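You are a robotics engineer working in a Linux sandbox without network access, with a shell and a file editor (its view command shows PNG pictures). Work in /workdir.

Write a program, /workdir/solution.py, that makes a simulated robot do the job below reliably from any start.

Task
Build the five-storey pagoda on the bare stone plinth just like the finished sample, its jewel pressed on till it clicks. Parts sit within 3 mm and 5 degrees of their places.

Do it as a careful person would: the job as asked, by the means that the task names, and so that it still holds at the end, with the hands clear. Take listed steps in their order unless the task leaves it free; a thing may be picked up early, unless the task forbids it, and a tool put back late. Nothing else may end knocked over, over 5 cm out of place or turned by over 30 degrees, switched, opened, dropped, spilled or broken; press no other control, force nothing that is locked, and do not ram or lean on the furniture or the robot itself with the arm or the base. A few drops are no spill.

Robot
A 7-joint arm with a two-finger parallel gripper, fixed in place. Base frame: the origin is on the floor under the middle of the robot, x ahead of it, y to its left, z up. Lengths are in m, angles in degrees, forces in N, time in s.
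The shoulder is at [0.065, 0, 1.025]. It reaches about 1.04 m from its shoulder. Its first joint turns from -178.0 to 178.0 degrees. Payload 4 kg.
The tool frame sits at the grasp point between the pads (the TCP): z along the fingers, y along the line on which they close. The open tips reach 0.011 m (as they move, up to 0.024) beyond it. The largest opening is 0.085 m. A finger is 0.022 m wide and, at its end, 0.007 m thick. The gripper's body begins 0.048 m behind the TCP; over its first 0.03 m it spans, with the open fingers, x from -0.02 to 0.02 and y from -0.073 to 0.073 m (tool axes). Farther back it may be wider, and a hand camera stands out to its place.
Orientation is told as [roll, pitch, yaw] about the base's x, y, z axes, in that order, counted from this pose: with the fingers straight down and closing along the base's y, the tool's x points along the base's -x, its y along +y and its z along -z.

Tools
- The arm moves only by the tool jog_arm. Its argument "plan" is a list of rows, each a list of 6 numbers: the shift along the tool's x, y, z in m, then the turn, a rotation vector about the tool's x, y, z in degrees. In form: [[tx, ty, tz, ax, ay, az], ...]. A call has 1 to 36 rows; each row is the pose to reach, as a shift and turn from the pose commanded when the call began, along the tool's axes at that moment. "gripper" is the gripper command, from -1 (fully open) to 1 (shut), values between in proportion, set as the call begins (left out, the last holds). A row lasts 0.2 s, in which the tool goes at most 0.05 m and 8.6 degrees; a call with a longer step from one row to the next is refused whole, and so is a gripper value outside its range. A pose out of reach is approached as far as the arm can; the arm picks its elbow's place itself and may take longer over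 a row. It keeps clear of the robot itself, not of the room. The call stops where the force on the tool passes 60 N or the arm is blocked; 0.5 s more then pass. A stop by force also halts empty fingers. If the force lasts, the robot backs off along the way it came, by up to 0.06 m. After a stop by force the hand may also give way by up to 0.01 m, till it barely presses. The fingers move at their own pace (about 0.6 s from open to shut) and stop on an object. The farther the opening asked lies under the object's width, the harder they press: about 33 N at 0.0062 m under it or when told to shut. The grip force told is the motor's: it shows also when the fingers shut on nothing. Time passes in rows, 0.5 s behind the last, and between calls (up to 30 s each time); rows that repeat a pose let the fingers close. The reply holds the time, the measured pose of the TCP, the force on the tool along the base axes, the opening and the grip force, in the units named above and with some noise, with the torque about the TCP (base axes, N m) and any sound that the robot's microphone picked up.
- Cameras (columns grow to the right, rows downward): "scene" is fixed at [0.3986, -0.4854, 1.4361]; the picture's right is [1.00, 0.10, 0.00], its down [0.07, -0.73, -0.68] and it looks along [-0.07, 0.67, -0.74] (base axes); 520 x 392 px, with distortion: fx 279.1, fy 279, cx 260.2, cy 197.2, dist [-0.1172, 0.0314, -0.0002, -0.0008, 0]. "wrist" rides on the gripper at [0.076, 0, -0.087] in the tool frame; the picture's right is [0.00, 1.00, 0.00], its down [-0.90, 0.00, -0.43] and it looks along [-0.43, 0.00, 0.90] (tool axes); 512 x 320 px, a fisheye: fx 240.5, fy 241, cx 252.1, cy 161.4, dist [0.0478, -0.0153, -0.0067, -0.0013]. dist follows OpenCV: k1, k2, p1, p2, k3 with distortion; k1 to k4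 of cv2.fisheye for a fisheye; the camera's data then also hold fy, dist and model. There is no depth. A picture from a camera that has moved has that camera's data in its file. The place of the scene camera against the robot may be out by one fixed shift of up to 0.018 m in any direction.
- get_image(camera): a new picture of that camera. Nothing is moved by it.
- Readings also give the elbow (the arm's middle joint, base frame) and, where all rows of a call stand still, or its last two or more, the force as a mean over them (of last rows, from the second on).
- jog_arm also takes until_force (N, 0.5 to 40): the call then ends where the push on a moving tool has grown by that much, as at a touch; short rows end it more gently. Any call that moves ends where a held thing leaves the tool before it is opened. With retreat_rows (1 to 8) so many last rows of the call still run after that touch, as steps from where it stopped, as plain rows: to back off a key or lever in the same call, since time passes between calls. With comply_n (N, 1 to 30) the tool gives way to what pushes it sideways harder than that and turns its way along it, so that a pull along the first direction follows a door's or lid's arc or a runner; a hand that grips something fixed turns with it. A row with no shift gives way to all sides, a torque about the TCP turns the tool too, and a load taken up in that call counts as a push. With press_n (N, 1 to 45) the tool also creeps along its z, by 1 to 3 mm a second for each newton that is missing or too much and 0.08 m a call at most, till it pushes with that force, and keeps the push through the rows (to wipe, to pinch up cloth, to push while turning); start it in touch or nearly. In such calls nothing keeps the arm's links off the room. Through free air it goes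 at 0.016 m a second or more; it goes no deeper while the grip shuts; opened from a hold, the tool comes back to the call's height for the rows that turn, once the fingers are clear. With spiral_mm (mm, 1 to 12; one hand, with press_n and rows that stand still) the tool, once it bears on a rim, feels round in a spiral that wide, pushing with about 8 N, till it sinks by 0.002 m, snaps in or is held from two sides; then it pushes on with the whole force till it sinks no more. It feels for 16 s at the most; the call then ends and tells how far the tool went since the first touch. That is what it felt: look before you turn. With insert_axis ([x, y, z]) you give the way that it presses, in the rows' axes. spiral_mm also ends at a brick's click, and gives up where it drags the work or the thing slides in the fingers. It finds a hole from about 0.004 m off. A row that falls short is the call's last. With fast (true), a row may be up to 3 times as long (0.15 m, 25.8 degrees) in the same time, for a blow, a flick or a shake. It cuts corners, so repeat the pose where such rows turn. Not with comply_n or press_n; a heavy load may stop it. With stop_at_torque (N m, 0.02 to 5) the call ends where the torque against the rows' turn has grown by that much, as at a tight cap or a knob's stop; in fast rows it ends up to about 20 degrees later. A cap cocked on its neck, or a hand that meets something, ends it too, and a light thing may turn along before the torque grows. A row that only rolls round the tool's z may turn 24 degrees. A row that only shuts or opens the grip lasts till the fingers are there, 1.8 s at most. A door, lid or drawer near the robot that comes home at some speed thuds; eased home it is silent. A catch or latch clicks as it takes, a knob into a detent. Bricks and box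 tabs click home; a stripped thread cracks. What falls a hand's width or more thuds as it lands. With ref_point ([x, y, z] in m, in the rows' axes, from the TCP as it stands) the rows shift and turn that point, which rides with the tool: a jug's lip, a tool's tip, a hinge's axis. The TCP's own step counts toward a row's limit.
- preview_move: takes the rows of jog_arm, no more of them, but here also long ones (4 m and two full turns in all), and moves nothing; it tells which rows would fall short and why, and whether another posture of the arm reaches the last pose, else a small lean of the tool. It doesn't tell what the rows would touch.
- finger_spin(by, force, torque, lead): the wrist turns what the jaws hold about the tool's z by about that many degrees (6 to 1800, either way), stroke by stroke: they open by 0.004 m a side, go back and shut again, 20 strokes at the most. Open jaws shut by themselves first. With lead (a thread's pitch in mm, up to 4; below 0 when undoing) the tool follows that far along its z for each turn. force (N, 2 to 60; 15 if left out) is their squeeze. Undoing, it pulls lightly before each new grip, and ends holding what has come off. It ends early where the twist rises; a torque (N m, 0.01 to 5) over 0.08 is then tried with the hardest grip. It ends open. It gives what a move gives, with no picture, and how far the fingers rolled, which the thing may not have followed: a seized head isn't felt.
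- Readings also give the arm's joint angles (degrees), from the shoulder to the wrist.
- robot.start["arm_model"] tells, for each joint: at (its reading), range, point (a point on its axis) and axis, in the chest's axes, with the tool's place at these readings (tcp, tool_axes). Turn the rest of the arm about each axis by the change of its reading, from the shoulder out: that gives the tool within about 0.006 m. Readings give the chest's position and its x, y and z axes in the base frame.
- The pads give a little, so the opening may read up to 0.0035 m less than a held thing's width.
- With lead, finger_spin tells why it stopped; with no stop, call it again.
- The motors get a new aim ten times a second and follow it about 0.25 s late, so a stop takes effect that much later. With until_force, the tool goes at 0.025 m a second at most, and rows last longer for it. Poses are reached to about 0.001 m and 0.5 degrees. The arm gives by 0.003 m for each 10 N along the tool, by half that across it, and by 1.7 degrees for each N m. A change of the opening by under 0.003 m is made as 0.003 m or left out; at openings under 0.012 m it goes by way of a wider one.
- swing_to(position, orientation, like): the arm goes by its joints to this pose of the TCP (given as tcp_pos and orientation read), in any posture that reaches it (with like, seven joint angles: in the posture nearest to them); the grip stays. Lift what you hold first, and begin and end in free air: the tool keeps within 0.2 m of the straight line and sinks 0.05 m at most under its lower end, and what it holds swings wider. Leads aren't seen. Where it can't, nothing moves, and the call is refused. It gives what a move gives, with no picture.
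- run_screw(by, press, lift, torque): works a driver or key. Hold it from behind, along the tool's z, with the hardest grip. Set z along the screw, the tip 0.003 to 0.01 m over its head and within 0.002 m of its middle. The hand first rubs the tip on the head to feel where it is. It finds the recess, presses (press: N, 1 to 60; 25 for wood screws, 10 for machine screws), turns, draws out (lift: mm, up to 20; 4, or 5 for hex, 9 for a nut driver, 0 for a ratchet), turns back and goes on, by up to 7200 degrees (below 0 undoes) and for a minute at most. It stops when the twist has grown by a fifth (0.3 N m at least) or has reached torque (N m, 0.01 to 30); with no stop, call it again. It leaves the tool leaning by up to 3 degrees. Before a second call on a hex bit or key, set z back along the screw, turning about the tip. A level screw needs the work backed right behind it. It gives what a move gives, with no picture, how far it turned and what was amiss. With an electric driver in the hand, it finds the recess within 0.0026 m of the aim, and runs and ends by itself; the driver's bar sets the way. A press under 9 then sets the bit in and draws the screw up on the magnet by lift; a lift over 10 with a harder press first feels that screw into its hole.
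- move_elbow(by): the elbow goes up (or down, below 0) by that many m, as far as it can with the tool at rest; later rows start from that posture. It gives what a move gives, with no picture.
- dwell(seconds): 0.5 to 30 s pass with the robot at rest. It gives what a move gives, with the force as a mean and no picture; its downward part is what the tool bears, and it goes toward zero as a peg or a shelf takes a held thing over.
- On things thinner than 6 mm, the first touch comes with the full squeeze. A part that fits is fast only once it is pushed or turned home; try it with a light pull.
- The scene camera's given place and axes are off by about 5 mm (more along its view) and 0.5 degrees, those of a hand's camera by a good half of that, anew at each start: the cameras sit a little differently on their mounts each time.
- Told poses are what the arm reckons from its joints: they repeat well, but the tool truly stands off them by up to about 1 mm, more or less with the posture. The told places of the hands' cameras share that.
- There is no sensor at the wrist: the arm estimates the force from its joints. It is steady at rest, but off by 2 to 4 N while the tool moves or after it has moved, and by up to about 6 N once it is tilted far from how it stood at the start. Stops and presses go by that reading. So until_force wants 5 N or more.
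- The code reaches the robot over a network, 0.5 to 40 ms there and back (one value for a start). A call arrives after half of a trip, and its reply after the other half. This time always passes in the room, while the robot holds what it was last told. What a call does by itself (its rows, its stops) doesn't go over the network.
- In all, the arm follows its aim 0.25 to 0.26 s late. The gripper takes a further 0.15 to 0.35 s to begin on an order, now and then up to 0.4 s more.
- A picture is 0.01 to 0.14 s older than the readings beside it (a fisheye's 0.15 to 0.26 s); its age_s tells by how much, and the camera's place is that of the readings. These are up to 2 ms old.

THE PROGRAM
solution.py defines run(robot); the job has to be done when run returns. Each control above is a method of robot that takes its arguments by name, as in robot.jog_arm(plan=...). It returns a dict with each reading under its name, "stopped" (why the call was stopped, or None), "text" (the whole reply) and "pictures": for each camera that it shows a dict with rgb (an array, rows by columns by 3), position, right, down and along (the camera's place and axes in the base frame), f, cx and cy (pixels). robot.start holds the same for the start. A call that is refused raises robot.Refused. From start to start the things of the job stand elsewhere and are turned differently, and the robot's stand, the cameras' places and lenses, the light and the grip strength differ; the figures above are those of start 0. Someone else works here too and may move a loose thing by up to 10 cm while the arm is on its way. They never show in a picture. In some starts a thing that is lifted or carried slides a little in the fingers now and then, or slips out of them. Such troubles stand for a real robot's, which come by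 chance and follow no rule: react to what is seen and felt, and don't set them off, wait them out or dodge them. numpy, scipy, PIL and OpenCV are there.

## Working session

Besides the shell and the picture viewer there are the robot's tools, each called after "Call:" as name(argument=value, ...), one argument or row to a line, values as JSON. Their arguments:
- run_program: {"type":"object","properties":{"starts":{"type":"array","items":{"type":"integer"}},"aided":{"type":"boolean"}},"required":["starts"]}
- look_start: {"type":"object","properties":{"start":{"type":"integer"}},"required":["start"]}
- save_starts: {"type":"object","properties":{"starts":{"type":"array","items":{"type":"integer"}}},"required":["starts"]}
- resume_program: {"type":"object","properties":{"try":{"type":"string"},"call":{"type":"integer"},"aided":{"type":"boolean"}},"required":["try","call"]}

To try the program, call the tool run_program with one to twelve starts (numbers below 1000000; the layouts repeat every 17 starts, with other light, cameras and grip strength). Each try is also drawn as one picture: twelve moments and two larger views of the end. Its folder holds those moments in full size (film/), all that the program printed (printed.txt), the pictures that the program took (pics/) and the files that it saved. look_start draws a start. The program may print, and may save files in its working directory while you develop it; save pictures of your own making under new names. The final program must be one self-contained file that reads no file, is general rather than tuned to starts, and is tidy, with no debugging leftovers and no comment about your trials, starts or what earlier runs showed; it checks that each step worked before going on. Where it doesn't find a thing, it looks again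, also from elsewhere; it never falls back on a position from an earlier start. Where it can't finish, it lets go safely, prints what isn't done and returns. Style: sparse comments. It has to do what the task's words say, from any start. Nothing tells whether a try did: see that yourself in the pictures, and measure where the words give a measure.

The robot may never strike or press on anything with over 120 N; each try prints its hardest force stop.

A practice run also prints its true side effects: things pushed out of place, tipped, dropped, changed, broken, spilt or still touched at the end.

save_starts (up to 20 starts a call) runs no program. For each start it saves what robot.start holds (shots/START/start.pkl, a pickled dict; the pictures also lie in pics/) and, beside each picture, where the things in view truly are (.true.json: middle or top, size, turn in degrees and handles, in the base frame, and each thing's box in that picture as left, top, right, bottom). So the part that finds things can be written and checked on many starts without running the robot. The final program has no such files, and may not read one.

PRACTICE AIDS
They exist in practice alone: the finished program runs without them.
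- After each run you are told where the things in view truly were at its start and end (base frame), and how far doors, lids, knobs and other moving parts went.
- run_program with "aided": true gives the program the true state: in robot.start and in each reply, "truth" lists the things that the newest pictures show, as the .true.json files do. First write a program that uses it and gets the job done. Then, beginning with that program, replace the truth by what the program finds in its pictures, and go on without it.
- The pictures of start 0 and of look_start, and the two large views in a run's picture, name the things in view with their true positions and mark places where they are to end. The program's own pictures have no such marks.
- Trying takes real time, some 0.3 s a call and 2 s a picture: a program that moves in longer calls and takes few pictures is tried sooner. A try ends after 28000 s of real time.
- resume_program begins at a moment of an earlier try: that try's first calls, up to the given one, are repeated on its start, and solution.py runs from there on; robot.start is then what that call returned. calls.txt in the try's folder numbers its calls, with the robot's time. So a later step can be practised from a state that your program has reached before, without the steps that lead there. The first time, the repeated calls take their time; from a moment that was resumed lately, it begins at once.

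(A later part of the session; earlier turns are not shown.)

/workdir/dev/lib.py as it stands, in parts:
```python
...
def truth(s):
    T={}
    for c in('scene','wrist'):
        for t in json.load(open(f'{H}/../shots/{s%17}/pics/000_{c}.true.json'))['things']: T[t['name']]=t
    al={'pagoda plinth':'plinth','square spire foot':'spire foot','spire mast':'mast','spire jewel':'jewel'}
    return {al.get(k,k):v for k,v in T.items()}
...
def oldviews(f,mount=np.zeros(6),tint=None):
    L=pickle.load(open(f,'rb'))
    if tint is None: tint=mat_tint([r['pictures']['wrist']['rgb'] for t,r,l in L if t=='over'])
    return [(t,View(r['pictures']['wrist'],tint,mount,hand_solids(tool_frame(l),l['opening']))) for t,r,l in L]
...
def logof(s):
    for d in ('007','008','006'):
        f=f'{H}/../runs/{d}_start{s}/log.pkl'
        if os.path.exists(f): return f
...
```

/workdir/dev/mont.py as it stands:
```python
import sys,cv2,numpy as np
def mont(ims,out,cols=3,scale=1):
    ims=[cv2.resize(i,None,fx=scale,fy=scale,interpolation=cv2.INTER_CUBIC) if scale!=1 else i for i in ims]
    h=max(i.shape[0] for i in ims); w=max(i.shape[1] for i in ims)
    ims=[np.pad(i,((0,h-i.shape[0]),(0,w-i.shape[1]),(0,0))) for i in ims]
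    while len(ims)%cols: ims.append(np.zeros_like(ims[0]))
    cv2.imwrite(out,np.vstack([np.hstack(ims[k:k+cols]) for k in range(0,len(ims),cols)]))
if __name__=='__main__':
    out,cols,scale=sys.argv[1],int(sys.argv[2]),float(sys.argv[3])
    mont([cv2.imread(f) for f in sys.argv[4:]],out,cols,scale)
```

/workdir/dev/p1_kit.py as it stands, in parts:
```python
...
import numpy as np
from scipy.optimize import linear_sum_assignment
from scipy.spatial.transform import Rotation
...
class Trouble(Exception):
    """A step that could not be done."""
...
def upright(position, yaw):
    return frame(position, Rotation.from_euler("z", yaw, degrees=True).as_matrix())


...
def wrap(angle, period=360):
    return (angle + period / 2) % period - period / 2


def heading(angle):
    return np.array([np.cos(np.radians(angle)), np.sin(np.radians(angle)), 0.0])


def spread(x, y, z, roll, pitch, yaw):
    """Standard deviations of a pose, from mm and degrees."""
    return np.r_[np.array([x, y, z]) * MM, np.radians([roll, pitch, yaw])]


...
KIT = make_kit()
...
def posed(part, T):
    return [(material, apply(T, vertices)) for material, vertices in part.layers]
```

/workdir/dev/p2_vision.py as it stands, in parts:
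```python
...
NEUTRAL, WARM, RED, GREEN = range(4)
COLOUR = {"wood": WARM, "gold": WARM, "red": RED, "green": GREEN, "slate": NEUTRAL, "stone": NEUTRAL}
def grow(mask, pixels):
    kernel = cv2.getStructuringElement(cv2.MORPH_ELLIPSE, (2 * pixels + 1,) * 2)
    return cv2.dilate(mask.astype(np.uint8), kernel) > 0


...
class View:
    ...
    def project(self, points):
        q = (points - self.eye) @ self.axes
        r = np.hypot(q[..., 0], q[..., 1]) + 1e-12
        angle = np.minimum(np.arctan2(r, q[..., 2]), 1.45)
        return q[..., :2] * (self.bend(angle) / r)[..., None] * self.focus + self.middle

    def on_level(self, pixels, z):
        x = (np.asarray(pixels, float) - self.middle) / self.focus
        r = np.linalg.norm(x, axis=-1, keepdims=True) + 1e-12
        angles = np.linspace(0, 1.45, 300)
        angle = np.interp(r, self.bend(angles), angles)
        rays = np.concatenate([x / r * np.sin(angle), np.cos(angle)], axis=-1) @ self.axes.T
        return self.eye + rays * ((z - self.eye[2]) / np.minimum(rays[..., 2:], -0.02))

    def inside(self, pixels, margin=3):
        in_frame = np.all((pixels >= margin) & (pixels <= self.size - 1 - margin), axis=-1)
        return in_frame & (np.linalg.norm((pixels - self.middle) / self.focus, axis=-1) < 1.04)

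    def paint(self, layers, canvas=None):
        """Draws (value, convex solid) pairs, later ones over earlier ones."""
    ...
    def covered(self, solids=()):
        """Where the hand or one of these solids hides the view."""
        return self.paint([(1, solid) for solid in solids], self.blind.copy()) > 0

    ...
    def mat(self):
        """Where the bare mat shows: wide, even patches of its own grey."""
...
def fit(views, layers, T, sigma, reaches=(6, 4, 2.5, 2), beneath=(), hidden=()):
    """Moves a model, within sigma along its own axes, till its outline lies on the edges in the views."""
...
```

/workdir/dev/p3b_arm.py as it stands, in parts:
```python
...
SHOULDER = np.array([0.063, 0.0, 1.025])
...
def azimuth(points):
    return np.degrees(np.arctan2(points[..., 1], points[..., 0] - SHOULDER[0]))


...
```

View /tmp/m.png

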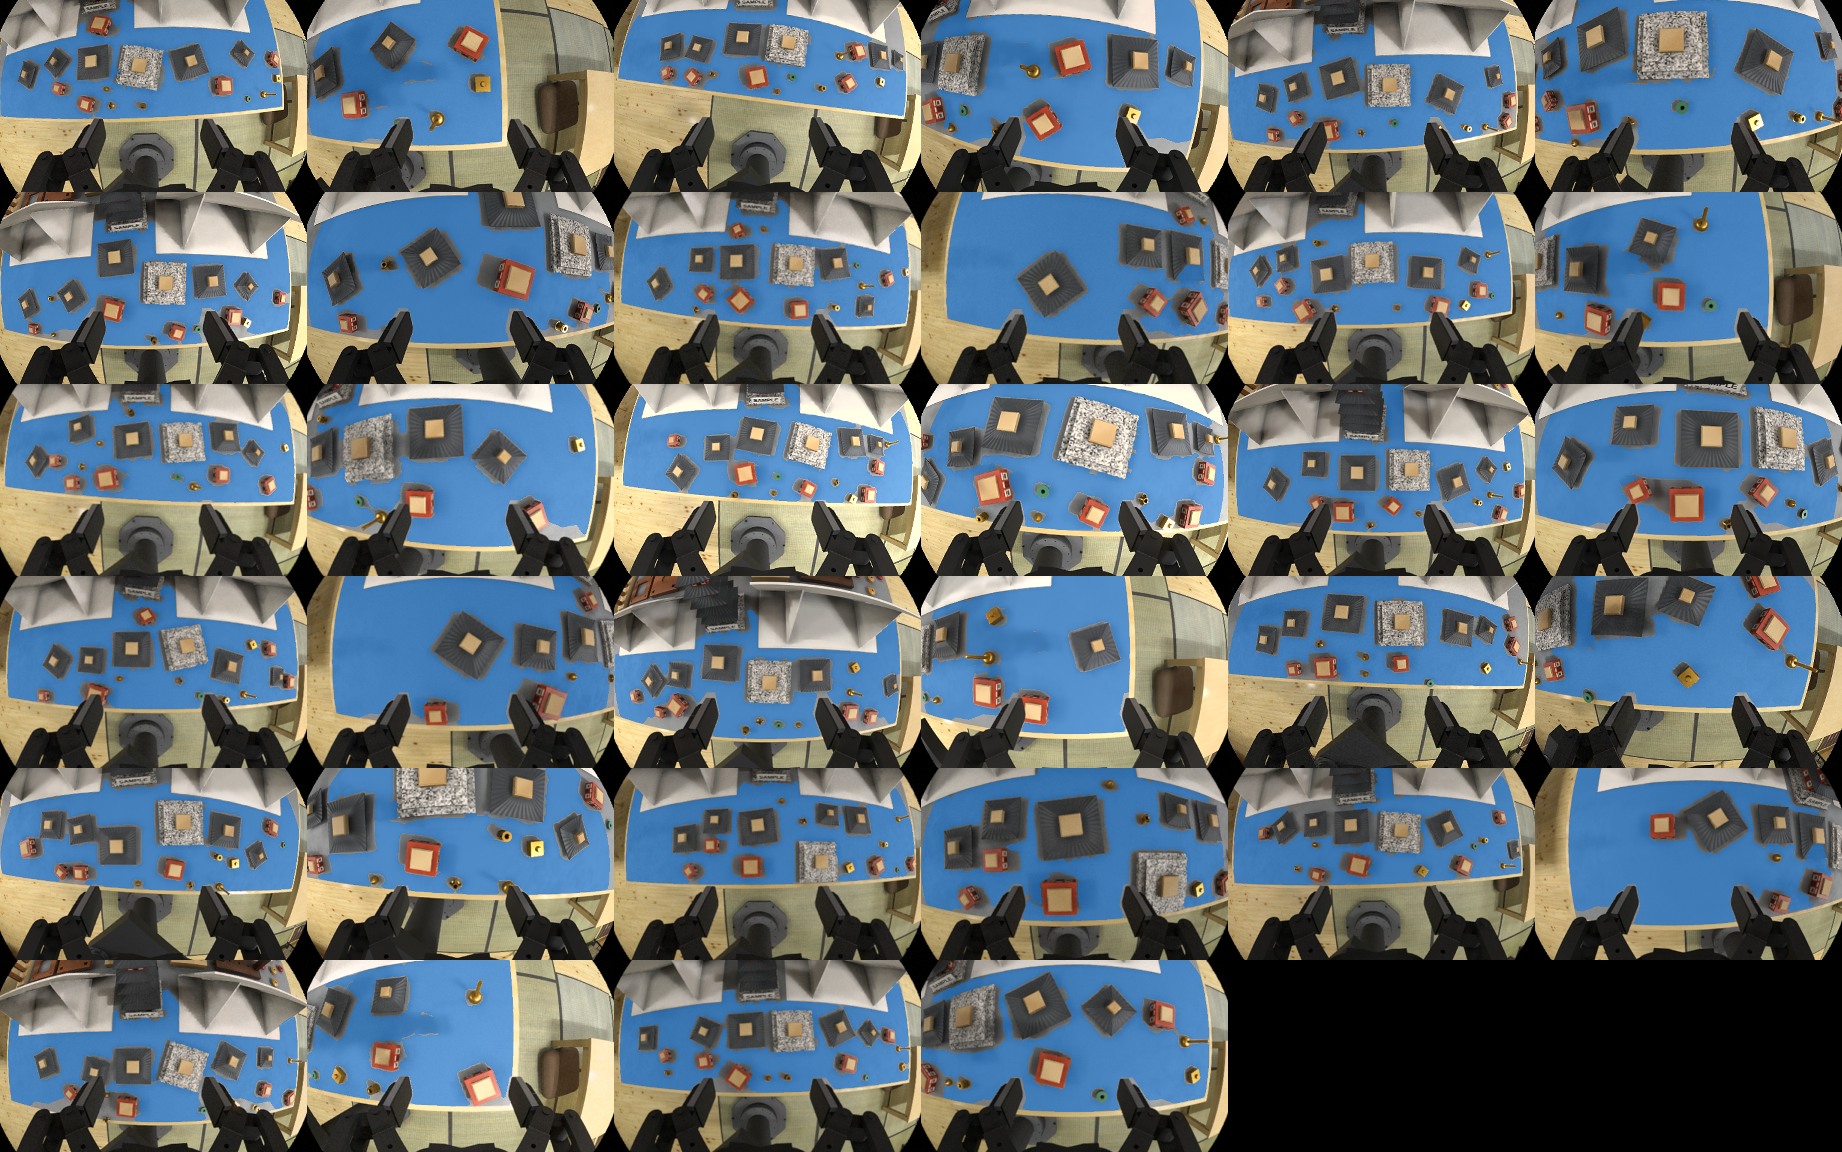

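```bash
cd /workdir && cat > dev/p5_find.py <<'E'
# ---------------------------------------------------------------- finding things

class Ground:
    """A map of the table top: the bare mat, its borders, and where tall things stand."""
    CELL, HALF, TALL = 0.005, 1.2, 0.34

    def __init__(self, views, table):
        marks = np.arange(-self.HALF, self.HALF, self.CELL)
        self.cells = np.stack(np.meshgrid(marks, marks, [table], indexing="ij"), axis=-1)[:, :, 0]
        self.bare, self.seen = np.zeros((2, len(marks), len(marks)), bool)
        for view in views:
            pixels = view.project(self.cells)
            shown = view.inside(pixels) & (np.linalg.norm(self.cells - view.eye, axis=-1) < 2 * (view.eye[2] - table))
            u, v = np.round(pixels[shown]).astype(int).T
            self.bare[shown] |= view.mat[v, u]
            self.seen[shown] |= ~view.covered()[v, u]
        labels = ndimage.label(grow(self.bare, 2))[0]
        if not labels.any():
            raise Trouble("the table was not seen")
        self.bare &= labels == 1 + np.bincount(labels.ravel())[1:].argmax()
        points = self.cells[self.bare]
        angle = cv2.minAreaRect(points[:, :2].astype(np.float32))[2]
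        self.facing = azimuth(points.mean(axis=0)) + wrap(angle - azimuth(points.mean(axis=0)), 90)
        self.out, self.across = heading(self.facing), heading(self.facing + 90)
        self.near, self.ends = (points @ self.out).min(), np.percentile(points @ self.across, [0, 100])
        self.mark_tall([])

    def inset(self, points):
        """How far points lie inside the front and the ends of the mat."""
        side = points[..., :3] @ self.across
        return np.min([points[..., :3] @ self.out - self.near, side - self.ends[0], self.ends[1] - side], axis=0)

    def mark_tall(self, discs):
        """Takes for tall what hides the mat from the back on, but for these (place, radius) discs."""
        depth = self.cells @ self.out - self.near
        hidden = (self.inset(self.cells) > 0.015) & ~self.bare & (self.seen | (depth > 0.45))
        for place, radius in discs:
            hidden &= np.linalg.norm((self.cells - place)[..., :2], axis=-1) > radius
        labels = ndimage.label(~grow(~hidden, 4))[0]
        tall = grow(np.isin(labels, labels[depth > 0.45]) & (labels > 0), 6) & hidden
        self.room = (ndimage.distance_transform_edt(~tall) - ndimage.distance_transform_edt(tall)) * self.CELL

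    def lookup(self, layer, points):
        index = np.clip(np.round((points[..., :2] + self.HALF) / self.CELL).astype(int), 0, len(layer) - 1)
        return layer[index[..., 0], index[..., 1]]

    def distance(self, points, table):
        """From the tall things, which narrow a little as they rise."""
        height = points[..., 2] - table
        aside = np.maximum(self.lookup(self.room, points) + 0.09 * np.minimum(height, self.TALL), 0)
        return np.hypot(aside, np.maximum(height - self.TALL, 0))

    def on_mat(self, points):
        return self.inset(points) > 0.02

    def open_share(self, place, radius):
        ring = place + np.array([heading(a) for a in range(0, 360, 10)]) * radius
        return self.lookup(self.bare, ring)[self.inset(ring) > 0].mean()


@dataclass
class Spot:
    """A coloured patch on the table."""
    view: View
    mask: np.ndarray
    colour: int
    place: np.ndarray
    doubt: float        # below 1 if it was seen whole and from near by


def spots_in(views, ground, table, known):
    """The patches that no known part accounts for, each in its best view."""
    spots = []
    for view in views:
        below = view.on_level(view.pixels, table)
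        blind = view.covered()
        free = (ground.inset(below) > 0.006) & ~blind & ~grow(view.paint([(1, solid) for solid in known]), 3)
        for colour in (RED, GREEN, WARM):
            patches = ndimage.binary_fill_holes(~grow(~grow((view.colour == colour) & free, 1), 1))
            labels, count = ndimage.label(patches)
            for label in np.flatnonzero(np.bincount(labels.ravel())[1:] > 25) + 1:
                mask = labels == label
                place = view.on_level(view.pixels[mask].mean(axis=0), table + 0.018)
                distance = np.linalg.norm(place - view.eye)
                size = np.sqrt(mask.sum()) * distance / view.focus[0]
                if not 0.009 < size < 0.13 or np.linalg.norm(place - SHOULDER) > 1.05 or ground.inset(place) < 0:
                    continue
                if colour == RED:
                    mask = cv2.fillConvexPoly(np.uint8(mask), cv2.convexHull(np.int32(view.pixels[mask])), 1) > 0
                free &= ~grow(mask, 1)
                cut = (grow(mask, 2) & blind).any()
                if max(ground.open_share(place, radius) for radius in (0.03, 0.05, 0.09)) > 0.4:
                    doubt = distance ** 2 / (view.eye[2] - table) / 0.36 + cut
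                    spots.append(Spot(view, mask, colour, place, doubt))
    best = []
    for spot in sorted(spots, key=lambda spot: spot.doubt):
        if not any(other.view is not spot.view and covers(other, spot) for other in best):
            best.append(spot)
    return best


def covers(better, spot):
    """Whether a spot is only another sight of a better one."""
    points = spot.view.on_level(spot.view.pixels[spot.mask], spot.place[2])
    pixels = better.view.project(points)
    u, v = np.clip(np.round(pixels).astype(int), 0, better.view.size - 1).T
    return np.linalg.norm(better.place - spot.place) < 0.02 or grow(better.mask, 3)[v, u].mean() > 0.3


def shape_of(view, part, T):
    return view.paint([(COLOUR[material] != NEUTRAL, solid) for material, solid in posed(part, T)]) > 0


def overlap(a, b):
    return (a & b).sum() / max((a | b).sum(), 1)


def match(spot, part, table):
    """How well an upright part explains a spot, from 0 to 1, and its pose."""
    view, T = spot.view, upright([*spot.place[:2], table], 0)
    colour = next(COLOUR[material] for material, _ in part.layers if COLOUR[material] != NEUTRAL)
    shape = shape_of(view, part, T)
    if colour != spot.colour or not 0.45 < shape.sum() / spot.mask.sum() < 1.9:
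        return 0, T
    T[:3, 3] += spot.place - view.on_level(view.pixels[shape].mean(axis=0), spot.place[2])
    turns = [upright(T[:3, 3], yaw) for yaw in (range(0, 90, 15) if part.square else [0])]
    T = max(turns, key=lambda T: overlap(shape_of(view, part, T), spot.mask))
    found = fit([view], part.layers, T, slack(part, 5, 10), (4, 2.5, 2))
    shape, shown = shape_of(view, part, found.pose), ~view.covered()
    skirt = view.mat[grow(spot.mask, 8) & ~grow(spot.mask, 4) & shown].mean()
    if part.kind in ("plinth", "roof"):
        skirt = 1 - skirt
    return (found.quality + overlap(shape & shown, spot.mask)) / 2 * min(1, 0.6 + skirt), found.pose


def slack(part, shift, turn, rise=0.01):
    """How far an upright part may be off, in mm and degrees."""
    return spread(shift, shift, rise, 0.01, 0.01, turn if part.square else 0.01)


def identify(spots, parts, table):
    """The poses of the parts that were found among the spots."""
    if not spots:
        return {}
    matches = [[match(spot, part, table) for part in parts] for spot in spots]
    scores = np.array([[score for score, _ in row] for row in matches])
    pairs = zip(*linear_sum_assignment(np.maximum(scores - 0.5, 0), maximize=True))
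    return {parts[k]: matches[i][k][1] for i, k in pairs if scores[i, k] > 0.55}


E
sed -i 's/^from scipy.optimize/from scipy import ndimage\nfrom scipy.optimize/' dev/p1_kit.py
cat > dev/t2.py <<'E'
import sys; sys.path.insert(0,'dev')
from lib import *
ims=[]
for s in map(int,sys.argv[1:]):
    t0=time.time()
    V=[v for t,v in oldviews(logof(s))]
    G=Ground(V,0.73); t1=time.time()
    S=spots_in(V,G,0.73,[]); t2=time.time()
    T=truth(s)
    print('== start',s,'facing %.1f near %.3f'%(G.facing,G.near),G.ends,len(S))
    for sp in S:
        M=[(match(sp,p,0.73),p) for p in KIT]; M.sort(key=lambda m:-m[0][0])
        (sc,P),p=M[0]
        tn=min(T,key=lambda n:np.hypot(*(np.array(T[n]['centre'][:2])-P[:2,3]))); e=np.hypot(*(np.array(T[tn]['centre'][:2])-P[:2,3]))
        if e>0.02: tn='?'
        bad=tn!=p.name and not(tn=='?' and p.name not in T)
        if bad or sc<0.7 or sc-M[1][0][0]<0.1 or e>0.005 and tn!='?' or sp.doubt>1: print('  ','BAD' if bad else '   ',tn,'|',p.name,'%.2f'%sc,'|',M[1][1].name,'%.2f'%M[1][0][0],'err %.1f doubt %.2f'%(e*1000,sp.doubt),sp.place,sp.mask.sum(),sp.colour,V.index(sp.view))
    F=identify(S,KIT,0.73)
    print('  missing',[p.name for p in KIT if p not in F],'wrong',[p.name for p in F if p.name in T and np.hypot(*(np.array(T[p.name]['centre'][:2])-F[p][:2,3]))>0.006],'t %.1f %.1f %.1f'%(t1-t0,t2-t1,time.time()-t2))
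    G.mark_tall([(P[:3,3],p.radius) for p,P in F.items()])
    im=np.zeros(G.bare.shape+(3,),np.uint8); im[G.seen]=40; im[G.inset(G.cells)>0]+=40; im[G.bare]=(200,120,60); im[G.room<0]=(0,0,255)
    for p,P in F.items(): cv2.circle(im,tuple(int(x) for x in ((P[:2,3]+1.2)/0.005)[::-1]),int(p.radius/0.005),(0,255,0),1)
    ims.append(im[200:,120:][::-1,::-1])
mont(ims,'/tmp/m%s.png'%sys.argv[1],3,1)
E
(python dev/t2.py 0 1 2 3 4 5 6 7 8 > /tmp/o1 2>&1 &  python dev/t2.py 9 10 11 12 13 14 15 16 > /tmp/o2 2>&1; wait); cat /tmp/o1 /tmp/o2; python dev/mont.py /tmp/m.png 2 0.8 /tmp/m0.png /tmp/m9.png
```

```text
== start 0 facing 46.5 near 0.451 [-0.61  0.67] 27
       mast | mast 0.74 | nine-ring sleeve 0.65 err 0.4 doubt 0.67 [0.7  0.03 0.75] 476 1 2
   BAD flame ornament | jewel 0.80 | flame ornament 0.41 err 2.2 doubt 1.19 [0.32 0.4  0.75] 71 1 1
       smallest storey | smallest storey 0.89 | small storey 0.64 err 2.4 doubt 1.34 [0.23 0.57 0.75] 451 2 0
       ? | jewel 0.85 | flame ornament 0.53 err 51.4 doubt 1.57 [0.33 0.45 0.75] 107 1 6
       largest storey | largest storey 0.87 | large storey 0.65 err 1.6 doubt 1.61 [0.48 0.6  0.75] 1021 2 1
   BAD ? | smallest roof 0.13 | small roof 0.12 err 41.6 doubt 1.69 [ 0.8  -0.02  0.75] 462 1 2
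   BAD flame ornament | jewel 0.76 | flame ornament 0.61 err 0.8 doubt 1.71 [0.31 0.41 0.75] 120 1 6
   BAD lotus collar | plinth 0.00 | largest storey 0.00 err 10.1 doubt 1.76 [0.63 0.09 0.75] 34 3 1
   BAD ? | smallest roof 0.13 | small roof 0.11 err 28.7 doubt 1.78 [0.36 0.31 0.75] 578 1 4
   BAD ? | medium roof 0.13 | plinth 0.13 err 52.6 doubt 1.81 [0.21 0.45 0.75] 1352 1 5
   BAD ? | plinth 0.13 | largest roof 0.13 err 162.0 doubt 1.85 [0.05 0.61 0.75] 1864 1 6
   BAD ? | plinth 0.00 | largest storey 0.00 err 57.6 doubt 3.03 [0.48 0.54 0.75] 42 2 3
   BAD ? | plinth 0.00 | largest storey 0.00 err 130.5 doubt 3.08 [0.1  0.55 0.75] 902 1 1
   BAD mast | jewel 0.48 | flame ornament 0.48 err 7.8 doubt 3.18 [0.68 0.06 0.75] 70 1 4
   BAD ? | plinth 0.00 | largest storey 0.00 err 38.8 doubt 3.19 [0.31 0.44 0.75] 29 2 3
  missing ['lotus collar'] wrong [] t 0.4 0.6 2.1
== start 1 facing 45.0 near 0.516 [-0.58  0.7 ] 20
       lotus collar | lotus collar 0.93 | plinth 0.00 err 5.4 doubt 0.65 [0.46 0.38 0.75] 341 3 4
       smallest roof | smallest roof 0.95 | small roof 0.49 err 5.2 doubt 0.66 [0.89 0.17 0.75] 384 1 2
       mast | mast 0.72 | nine-ring sleeve 0.62 err 6.4 doubt 0.68 [0.63 0.34 0.75] 492 1 3
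       flame ornament | flame ornament 0.82 | jewel 0.71 err 5.5 doubt 0.69 [0.27 0.53 0.75] 211 1 5
       largest roof | largest roof 0.96 | plinth 0.59 err 5.7 doubt 0.69 [0.41 0.56 0.75] 1273 1 5
       small roof | small roof 0.93 | smallest roof 0.57 err 5.6 doubt 0.71 [0.28 0.63 0.75] 528 1 6
       nine-ring sleeve | nine-ring sleeve 0.87 | jewel 0.73 err 5.6 doubt 0.72 [0.51 0.3  0.75] 343 1 4
       large roof | large roof 0.97 | largest roof 0.60 err 5.1 doubt 0.72 [0.79 0.24 0.75] 948 1 2
       ? | jewel 0.71 | nine-ring sleeve 0.43 err 64.6 doubt 1.11 [0.39 0.37 0.75] 62 1 1
       largest storey | largest storey 0.90 | large storey 0.60 err 6.8 doubt 1.12 [0.37 0.44 0.75] 1180 2 1
       spire foot | spire foot 0.83 | medium roof 0.73 err 7.8 doubt 1.37 [0.73 0.16 0.75] 219 1 0
   BAD ? | plinth 0.00 | largest storey 0.00 err 36.2 doubt 1.87 [0.43 0.4  0.75] 41 3 6
   BAD ? | plinth 0.00 | largest storey 0.00 err 39.5 doubt 3.03 [0.67 0.35 0.75] 42 2 5
   BAD ? | plinth 0.00 | largest storey 0.00 err 28.2 doubt 3.04 [0.66 0.33 0.75] 71 2 5
  missing [] wrong ['mast', 'largest storey', 'spire foot'] t 0.4 0.5 1.7
== start 2 facing 45.8 near 0.355 [-0.65  0.65] 21
       small storey | small storey 0.87 | smallest storey 0.63 err 5.6 doubt 0.70 [0.07 0.51 0.75] 1749 2 6
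       smallest storey | smallest storey 0.85 | small storey 0.51 err 5.8 doubt 0.77 [0.19 0.48 0.75] 1353 2 5
   BAD flame ornament | jewel 0.82 | flame ornament 0.55 err 5.3 doubt 1.17 [0.3  0.29 0.75] 71 1 0
       spire foot | spire foot 0.89 | medium roof 0.61 err 8.8 doubt 1.53 [0.47 0.11 0.75] 384 1 2
   BAD mast | flame ornament 0.85 | jewel 0.70 err 0.3 doubt 1.73 [ 0.6  -0.04  0.75] 138 1 2
       ? | jewel 0.66 | flame ornament 0.39 err 79.5 doubt 1.78 [0.16 0.36 0.75] 214 1 5
       ? | jewel 0.12 | smallest roof 0.11 err 60.3 doubt 1.80 [0.02 0.5  0.75] 297 1 6
   BAD ? | nine-ring sleeve 0.13 | smallest roof 0.11 err 176.0 doubt 2.51 [-0.08  0.59  0.75] 149 1 0
   BAD ? | plinth 0.00 | largest storey 0.00 err 35.0 doubt 3.18 [0.27 0.34 0.75] 223 2 3
   BAD ? | plinth 0.00 | largest storey 0.00 err 30.0 doubt 3.25 [0.37 0.25 0.75] 31 3 6
  missing ['mast'] wrong ['spire foot', 'flame ornament'] t 0.4 0.5 1.8
== start 3 facing 0.2 near 0.363 [-0.59  0.69] 19
       largest roof | largest roof 0.92 | large roof 0.58 err 2.5 doubt 1.16 [0.64 0.1  0.75] 461 1 0
       small storey | small storey 0.80 | smallest storey 0.75 err 1.4 doubt 1.25 [ 0.41 -0.08  0.75] 594 2 1
       spire foot | spire foot 0.61 | large roof 0.53 err 3.6 doubt 1.57 [ 0.43 -0.31  0.75] 454 1 4
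       lotus collar | lotus collar 0.48 | plinth 0.00 err 3.9 doubt 1.64 [ 0.41 -0.16  0.75] 126 3 2
       ? | jewel 0.73 | flame ornament 0.33 err 94.0 doubt 1.70 [0.39 0.34 0.75] 52 1 0
   BAD ? | plinth 0.00 | largest storey 0.00 err 20.6 doubt 1.84 [ 0.42 -0.13  0.75] 31 3 5
   BAD ? | plinth 0.00 | largest storey 0.00 err 26.3 doubt 3.21 [ 0.44 -0.18  0.75] 48 1 5
  missing ['lotus collar'] wrong [] t 0.4 0.5 1.6
== start 4 facing 45.2 near 0.411 [-0.64  0.63] 20
       mast | mast 0.71 | nine-ring sleeve 0.63 err 2.3 doubt 0.62 [0.63 0.15 0.75] 394 1 3
       spire foot | spire foot 0.71 | small roof 0.70 err 3.8 doubt 0.65 [0.87 0.02 0.75] 672 1 2
       medium storey | medium storey 0.76 | small storey 0.67 err 3.2 doubt 0.72 [0.75 0.09 0.75] 2030 2 2
       small storey | small storey 0.75 | smallest storey 0.69 err 3.5 doubt 0.88 [0.22 0.48 0.75] 1390 2 6
       ? | jewel 0.64 | flame ornament 0.54 err 79.9 doubt 0.98 [0.49 0.49 0.75] 143 1 4
       largest storey | largest storey 0.89 | large storey 0.64 err 1.5 doubt 1.14 [0.3  0.38 0.75] 1140 2 1
       smallest storey | smallest storey 0.80 | small storey 0.52 err 7.1 doubt 1.20 [0.43 0.54 0.75] 905 2 4
   BAD flame ornament | jewel 0.81 | flame ornament 0.38 err 2.2 doubt 1.23 [0.15 0.46 0.75] 63 1 0
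   BAD ? | small roof 0.58 | smallest roof 0.50 err 22.2 doubt 1.26 [0.85 0.04 0.75] 196 1 3
       nine-ring sleeve | nine-ring sleeve 0.70 | smallest roof 0.64 err 1.6 doubt 1.42 [0.5  0.18 0.75] 119 1 1
   BAD flame ornament | jewel 0.78 | flame ornament 0.55 err 6.4 doubt 1.75 [0.18 0.45 0.75] 110 1 4
       ? | jewel 0.70 | flame ornament 0.37 err 75.8 doubt 2.95 [0.47 0.51 0.75] 76 1 6
  missing ['flame ornament'] wrong ['smallest storey'] t 0.3 0.5 1.7
== start 5 facing 45.0 near 0.414 [-0.59  0.68] 24
       small storey | small storey 0.82 | smallest storey 0.74 err 2.0 doubt 0.71 [0.19 0.57 0.75] 1710 2 6
   BAD spire foot | flame ornament 0.60 | smallest roof 0.60 err 9.9 doubt 0.73 [0.57 0.08 0.75] 275 1 2
       nine-ring sleeve | nine-ring sleeve 0.66 | flame ornament 0.62 err 3.5 doubt 0.77 [0.38 0.57 0.75] 314 1 5
       ? | jewel 0.63 | flame ornament 0.42 err 129.9 doubt 1.13 [0.41 0.25 0.75] 57 1 1
   BAD flame ornament | jewel 0.80 | flame ornament 0.41 err 4.7 doubt 1.24 [0.28 0.38 0.75] 65 1 1
   BAD flame ornament | jewel 0.77 | flame ornament 0.65 err 1.8 doubt 1.43 [0.26 0.4  0.75] 128 1 6
   BAD spire foot | medium roof 0.77 | small roof 0.69 err 16.6 doubt 1.60 [0.56 0.09 0.75] 351 1 4
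   BAD nine-ring sleeve | jewel 0.70 | plinth 0.00 err 11.2 doubt 3.01 [0.39 0.54 0.75] 66 1 3
   BAD ? | plinth 0.00 | largest storey 0.00 err 43.1 doubt 3.14 [0.24 0.43 0.75] 131 2 3
   BAD ? | plinth 0.00 | largest storey 0.00 err 33.8 doubt 3.17 [0.48 0.18 0.75] 232 2 5
   BAD ? | plinth 0.00 | largest storey 0.00 err 40.1 doubt 3.17 [0.5  0.19 0.75] 29 2 5
   BAD ? | plinth 0.00 | largest storey 0.00 err 32.5 doubt 3.22 [0.1  0.59 0.75] 220 2 4
  missing [] wrong [] t 0.4 0.5 1.7
== start 6 facing 45.0 near 0.463 [-0.64  0.64] 19
       ? | jewel 0.69 | flame ornament 0.56 err 91.3 doubt 0.64 [0.34 0.55 0.75] 178 1 5
       spire foot | spire foot 0.70 | small roof 0.64 err 1.7 doubt 0.68 [0.88 0.09 0.75] 690 1 2
       nine-ring sleeve | nine-ring sleeve 0.65 | flame ornament 0.60 err 0.7 doubt 0.92 [0.47 0.55 0.75] 298 1 5
       medium storey | medium storey 0.81 | small storey 0.72 err 1.0 doubt 1.21 [0.55 0.22 0.75] 751 2 0
       large storey | large storey 0.88 | medium storey 0.68 err 1.4 doubt 1.25 [0.69 0.06 0.75] 881 2 0
       small storey | small storey 0.86 | smallest storey 0.63 err 1.6 doubt 1.48 [0.2  0.51 0.75] 483 2 1
   BAD nine-ring sleeve | jewel 0.80 | smallest roof 0.66 err 3.8 doubt 2.96 [0.49 0.53 0.75] 98 1 3
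   BAD ? | plinth 0.00 | largest storey 0.00 err 48.6 doubt 3.17 [0.34 0.44 0.75] 35 2 3
  missing [] wrong [] t 0.3 0.5 1.6
== start 7 facing 45.0 near 0.463 [-0.69  0.6 ] 22
   BAD nine-ring sleeve | flame ornament 0.60 | jewel 0.59 err 5.1 doubt 0.69 [0.29 0.39 0.75] 177 1 5
   BAD spire foot | small roof 0.64 | smallest roof 0.56 err 7.8 doubt 0.73 [0.56 0.13 0.75] 455 1 3
   BAD ? | plinth 0.00 | largest storey 0.00 err 27.9 doubt 1.45 [0.4  0.36 0.75] 47 3 6
   BAD large storey | small storey 0.54 | smallest storey 0.54 err 7.1 doubt 1.74 [0.64 0.08 0.75] 925 2 2
   BAD ? | plinth 0.00 | largest storey 0.00 err 24.9 doubt 1.76 [0.61 0.1  0.75] 659 2 3
   BAD large storey | flame ornament 0.22 | jewel 0.21 err 13.5 doubt 1.81 [0.61 0.08 0.75] 189 1 2
   BAD ? | plinth 0.00 | largest storey 0.00 err 21.4 doubt 2.27 [0.58 0.11 0.75] 74 1 4
   BAD ? | plinth 0.00 | largest storey 0.00 err 20.5 doubt 3.19 [0.44 0.33 0.75] 50 3 2
  missing ['large storey', 'spire foot', 'nine-ring sleeve'] wrong [] t 0.3 0.5 1.6
== start 8 facing 45.0 near 0.364 [-0.68  0.59] 25
       nine-ring sleeve | nine-ring sleeve 0.71 | jewel 0.69 err 4.1 doubt 0.63 [0.59 0.05 0.75] 275 1 3
       mast | mast 0.72 | nine-ring sleeve 0.66 err 3.1 doubt 0.68 [0.65 0.02 0.75] 480 1 3
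       smallest storey | smallest storey 0.58 | small storey 0.36 err 4.7 doubt 0.82 [0.21 0.43 0.75] 1262 2 6
       small storey | small storey 0.78 | smallest storey 0.68 err 5.3 doubt 0.85 [0.37 0.26 0.75] 1453 2 5
   BAD flame ornament | jewel 0.85 | flame ornament 0.45 err 4.9 doubt 1.21 [0.29 0.27 0.75] 64 1 0
   BAD large storey | small storey 0.66 | smallest storey 0.65 err 5.7 doubt 1.73 [ 0.66 -0.08  0.75] 1062 2 2
   BAD large storey | plinth 0.00 | largest storey 0.00 err 14.6 doubt 1.80 [ 0.64 -0.09  0.75] 82 1 2
   BAD flame ornament | jewel 0.90 | smallest roof 0.56 err 3.1 doubt 1.94 [0.3  0.26 0.75] 102 1 3
   BAD ? | plinth 0.00 | largest storey 0.00 err 23.9 doubt 2.09 [0.45 0.12 0.75] 75 3 2
   BAD ? | plinth 0.00 | largest storey 0.00 err 145.6 doubt 2.84 [0.47 0.5  0.75] 64 2 6
       large storey | large storey 0.78 | medium storey 0.70 err 8.9 doubt 2.88 [ 0.63 -0.06  0.75] 807 2 4
   BAD ? | plinth 0.00 | largest storey 0.00 err 140.9 doubt 2.95 [0.49 0.48 0.75] 30 2 6
   BAD spire foot | jewel 0.48 | nine-ring sleeve 0.47 err 12.6 doubt 2.97 [0.78 0.04 0.75] 75 1 0
   BAD ? | plinth 0.00 | largest storey 0.00 err 51.0 doubt 3.23 [0.3  0.31 0.75] 106 2 3
  missing ['flame ornament'] wrong ['smallest storey', 'large storey'] t 0.4 0.5 1.9
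== start 9 facing 45.0 near 0.414 [-0.69  0.6 ] 19
       smallest storey | smallest storey 0.68 | small storey 0.43 err 0.6 doubt 0.71 [0.08 0.55 0.75] 1138 2 6
       spire foot | spire foot 0.73 | medium roof 0.69 err 4.2 doubt 0.72 [0.71 0.17 0.75] 702 1 3
       small storey | small storey 0.89 | smallest storey 0.66 err 3.6 doubt 1.28 [0.51 0.47 0.75] 614 2 1
       largest storey | largest storey 0.64 | small storey 0.53 err 4.4 doubt 1.32 [0.25 0.41 0.75] 1431 2 4
   BAD ? | medium roof 0.47 | large roof 0.47 err 32.3 doubt 1.60 [0.2  0.43 0.75] 263 1 4
   BAD ? | plinth 0.00 | largest storey 0.00 err 48.7 doubt 1.68 [0.19 0.42 0.75] 47 2 4
       nine-ring sleeve | nine-ring sleeve 0.75 | smallest roof 0.61 err 2.5 doubt 1.76 [0.51 0.12 0.75] 317 1 3
  missing [] wrong [] t 0.4 0.5 1.7
== start 10 facing 45.0 near 0.311 [-0.6   0.69] 18
       flame ornament | flame ornament 0.81 | jewel 0.79 err 2.3 doubt 0.67 [0.28 0.25 0.75] 218 1 4
       spire foot | spire foot 0.89 | medium roof 0.83 err 2.1 doubt 0.77 [0.61 0.15 0.75] 677 1 3
       medium storey | medium storey 0.96 | large storey 0.56 err 3.0 doubt 1.12 [ 0.55 -0.04  0.75] 778 2 0
       ? | jewel 0.70 | flame ornament 0.43 err 66.0 doubt 1.33 [0.36 0.15 0.75] 58 1 1
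       smallest storey | smallest storey 0.52 | small storey 0.26 err 4.8 doubt 1.75 [0.04 0.51 0.75] 1046 2 6
   BAD ? | plinth 0.00 | largest storey 0.00 err 24.8 doubt 3.21 [0.33 0.18 0.75] 38 3 2
  missing ['smallest storey'] wrong [] t 0.4 0.5 1.7
== start 11 facing 45.3 near 0.408 [-0.64  0.65] 20
       flame ornament | flame ornament 0.82 | jewel 0.63 err 6.1 doubt 0.57 [0.26 0.47 0.75] 256 1 6
       large storey | large storey 0.88 | medium storey 0.64 err 6.9 doubt 0.58 [0.75 0.04 0.75] 3462 2 2
       mast | mast 0.88 | nine-ring sleeve 0.58 err 5.2 doubt 0.60 [ 0.76 -0.04  0.75] 590 1 2
       smallest roof | smallest roof 0.89 | small roof 0.59 err 6.5 doubt 0.60 [0.68 0.17 0.75] 526 1 3
       nine-ring sleeve | nine-ring sleeve 0.88 | jewel 0.69 err 6.2 doubt 0.61 [0.33 0.36 0.75] 377 1 5
       medium roof | medium roof 0.80 | large roof 0.61 err 6.5 doubt 0.61 [0.13 0.64 0.75] 986 1 7
       largest storey | largest storey 0.78 | large storey 0.54 err 5.3 doubt 0.61 [0.23 0.41 0.75] 3989 2 6
       spire foot | spire foot 0.75 | medium roof 0.53 err 5.9 doubt 0.62 [0.6  0.07 0.75] 811 1 3
       large roof | large roof 0.90 | medium roof 0.61 err 6.0 doubt 0.63 [0.59 0.24 0.75] 1284 1 4
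   BAD lotus collar | plinth 0.00 | largest storey 0.00 err 10.8 doubt 0.71 [0.42 0.18 0.75] 141 3 4
       largest roof | largest roof 0.89 | plinth 0.56 err 7.4 doubt 1.16 [0.37 0.49 0.75] 534 1 1
       medium storey | medium storey 0.85 | small storey 0.69 err 8.4 doubt 1.66 [0.79 0.1  0.75] 1289 2 2
   BAD ? | plinth 0.00 | largest storey 0.00 err 39.5 doubt 2.44 [0.77 0.13 0.75] 108 2 4
   BAD mast | jewel 0.64 | smallest roof 0.62 err 9.2 doubt 3.00 [ 0.75 -0.02  0.75] 100 1 4
   BAD ? | plinth 0.00 | largest storey 0.00 err 38.9 doubt 3.06 [0.37 0.3  0.75] 85 2 7
  missing ['lotus collar'] wrong ['flame ornament', 'large storey', 'smallest roof', 'nine-ring sleeve', 'medium roof', 'large roof', 'largest roof', 'medium storey'] t 0.4 0.5 1.6
== start 12 facing 45.6 near 0.361 [-0.64  0.64] 21
       lotus collar | lotus collar 0.93 | plinth 0.00 err 5.4 doubt 0.60 [0.74 0.02 0.75] 421 3 2
       flame ornament | flame ornament 0.82 | jewel 0.78 err 4.8 doubt 0.67 [0.38 0.18 0.75] 247 1 4
       large roof | large roof 0.90 | medium roof 0.61 err 5.4 doubt 0.67 [0.56 0.23 0.75] 1239 1 3
   BAD ? | flame ornament 0.13 | jewel 0.08 err 171.8 doubt 0.96 [-0.11  0.63  0.75] 205 1 7
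       plinth | plinth 0.96 | largest roof 0.53 err 5.2 doubt 1.09 [0.47 0.33 0.75] 674 1 1
   BAD mast | nine-ring sleeve 0.80 | mast 0.76 err 5.6 doubt 1.14 [0.44 0.1  0.75] 187 1 0
   BAD medium storey | small storey 0.63 | smallest storey 0.56 err 3.4 doubt 1.66 [0.71 0.11 0.75] 1480 2 2
       medium roof | medium roof 0.86 | large roof 0.82 err 1.9 doubt 1.71 [0.18 0.6  0.75] 556 1 7
   BAD ? | plinth 0.00 | largest storey 0.00 err 26.5 doubt 2.54 [0.73 0.04 0.75] 29 3 1
   BAD ? | plinth 0.00 | largest storey 0.00 err 47.0 doubt 2.85 [0.08 0.58 0.75] 55 2 5
   BAD ? | plinth 0.00 | largest storey 0.00 err 34.4 doubt 3.06 [0.39 0.22 0.75] 60 2 2
  missing ['medium storey'] wrong ['mast'] t 0.4 0.6 1.7
== start 13 facing 44.0 near 0.456 [-0.73  0.56] 24
       mast | mast 0.80 | nine-ring sleeve 0.51 err 4.7 doubt 1.14 [0.94 0.06 0.75] 436 1 3
       spire foot | spire foot 0.89 | large roof 0.67 err 2.7 doubt 1.52 [0.58 0.14 0.75] 396 1 5
   BAD ? | spire foot 0.14 | large roof 0.14 err 67.7 doubt 1.75 [ 0.78 -0.12  0.75] 1335 1 2
   BAD ? | largest roof 0.13 | plinth 0.12 err 44.2 doubt 1.75 [0.64 0.02 0.75] 1083 1 3
   BAD ? | plinth 0.00 | largest storey 0.00 err 88.4 doubt 1.80 [0.4  0.27 0.75] 85 1 5
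   BAD ? | smallest roof 0.16 | small roof 0.15 err 114.1 doubt 2.14 [0.41 0.25 0.75] 209 1 1
   BAD ? | largest roof 0.08 | large roof 0.08 err 60.5 doubt 3.07 [0.62 0.03 0.75] 464 1 0
   BAD ? | plinth 0.00 | largest storey 0.00 err 36.9 doubt 3.20 [0.65 0.07 0.75] 60 2 5
   BAD ? | plinth 0.00 | largest storey 0.00 err 41.4 doubt 3.27 [0.41 0.33 0.75] 57 2 3
  missing [] wrong [] t 0.4 0.6 2.1
== start 14 facing 45.0 near 0.467 [-0.68  0.59] 18
       ? | jewel 0.63 | flame ornament 0.54 err 67.4 doubt 0.64 [0.32 0.51 0.75] 172 1 5
       large storey | large storey 0.77 | medium storey 0.72 err 3.1 doubt 0.67 [0.6  0.12 0.75] 2534 2 3
       small storey | small storey 0.76 | smallest storey 0.67 err 1.3 doubt 0.67 [0.21 0.71 0.75] 1685 2 6
       mast | mast 0.68 | nine-ring sleeve 0.65 err 2.3 doubt 0.68 [ 0.74 -0.03  0.75] 460 1 2
       nine-ring sleeve | nine-ring sleeve 0.76 | jewel 0.74 err 4.0 doubt 0.68 [0.72 0.11 0.75] 312 1 3
   BAD spire foot | small roof 0.73 | spire foot 0.69 err 7.9 doubt 0.72 [0.49 0.22 0.75] 656 1 4
       largest storey | largest storey 0.91 | large storey 0.64 err 2.8 doubt 1.12 [0.37 0.37 0.75] 1165 2 1
   BAD flame ornament | jewel 0.86 | flame ornament 0.49 err 2.4 doubt 1.53 [0.23 0.51 0.75] 75 1 1
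   BAD mast | flame ornament 0.67 | jewel 0.54 err 16.0 doubt 3.21 [ 0.72 -0.    0.75] 79 1 4
   BAD ? | plinth 0.00 | largest storey 0.00 err 55.1 doubt 3.21 [0.57 0.17 0.75] 36 2 5
  missing ['largest roof'] wrong ['flame ornament'] t 0.4 0.5 1.5
== start 15 facing 45.0 near 0.315 [-0.69  0.59] 18
       small roof | small roof 0.80 | medium roof 0.58 err 5.2 doubt 0.70 [0.24 0.43 0.75] 577 1 5
       medium roof | medium roof 0.75 | large roof 0.61 err 5.3 doubt 0.70 [0.11 0.58 0.75] 768 1 6
       mast | mast 0.82 | nine-ring sleeve 0.59 err 5.4 doubt 0.72 [ 0.8  -0.07  0.75] 522 1 2
       large roof | large roof 0.81 | medium roof 0.59 err 5.1 doubt 0.78 [0.57 0.16 0.75] 963 1 3
       smallest roof | smallest roof 0.88 | small roof 0.57 err 6.0 doubt 0.83 [0.7  0.05 0.75] 381 1 3
       small storey | small storey 0.61 | smallest storey 0.49 err 4.5 doubt 1.21 [0.16 0.37 0.75] 577 2 0
   BAD ? | plinth 0.00 | largest storey 0.00 err 20.9 doubt 1.31 [0.17 0.3  0.75] 45 1 4
       lotus collar | lotus collar 0.74 | plinth 0.00 err 5.7 doubt 2.07 [0.42 0.09 0.75] 83 3 2
  missing ['flame ornament'] wrong [] t 0.4 0.5 1.6
== start 16 facing 45.2 near 0.415 [-0.69  0.59] 22
       small storey | small storey 0.96 | medium storey 0.60 err 6.5 doubt 0.63 [0.27 0.46 0.75] 1785 2 5
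       smallest storey | smallest storey 0.90 | small storey 0.50 err 5.8 doubt 0.65 [0.17 0.58 0.75] 1397 2 6
       spire foot | spire foot 0.80 | medium roof 0.73 err 3.1 doubt 0.67 [ 0.78 -0.1   0.75] 715 1 2
       plinth | plinth 0.92 | largest roof 0.49 err 5.8 doubt 0.67 [0.52 0.33 0.75] 1774 1 4
       nine-ring sleeve | nine-ring sleeve 0.76 | jewel 0.73 err 5.2 doubt 0.67 [0.41 0.25 0.75] 306 1 4
       small roof | small roof 0.79 | medium roof 0.56 err 5.9 doubt 0.68 [0.33 0.53 0.75] 600 1 5
       medium roof | medium roof 0.81 | small roof 0.60 err 7.1 doubt 0.68 [0.15 0.7  0.75] 804 1 6
       flame ornament | flame ornament 0.85 | jewel 0.75 err 6.6 doubt 0.69 [0.13 0.54 0.75] 214 1 6
       medium storey | medium storey 0.86 | small storey 0.64 err 5.8 doubt 0.70 [0.79 0.06 0.75] 2258 2 2
       ? | jewel 0.68 | flame ornament 0.52 err 61.3 doubt 0.71 [0.37 0.29 0.75] 170 1 4
       smallest roof | smallest roof 0.84 | small roof 0.53 err 5.0 doubt 0.72 [0.72 0.13 0.75] 397 1 3
       largest roof | largest roof 0.83 | large roof 0.60 err 6.3 doubt 0.79 [0.42 0.43 0.75] 1219 1 5
       largest storey | largest storey 0.84 | large storey 0.58 err 5.3 doubt 1.16 [0.31 0.35 0.75] 1179 2 1
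   BAD ? | plinth 0.00 | largest storey 0.00 err 43.2 doubt 3.08 [0.76 0.08 0.75] 47 2 4
   BAD ? | plinth 0.00 | largest storey 0.00 err 29.7 doubt 3.12 [0.2  0.56 0.75] 30 2 4
   BAD ? | plinth 0.00 | largest storey 0.00 err 28.2 doubt 3.13 [0.19 0.55 0.75] 42 2 4
   BAD ? | plinth 0.00 | largest storey 0.00 err 51.2 doubt 3.18 [0.55 0.17 0.75] 47 2 5
   BAD ? | plinth 0.00 | largest storey 0.00 err 21.6 doubt 3.21 [0.15 0.52 0.75] 41 1 4
  missing [] wrong ['small storey', 'medium roof', 'flame ornament', 'largest roof'] t 0.4 0.5 1.8
```

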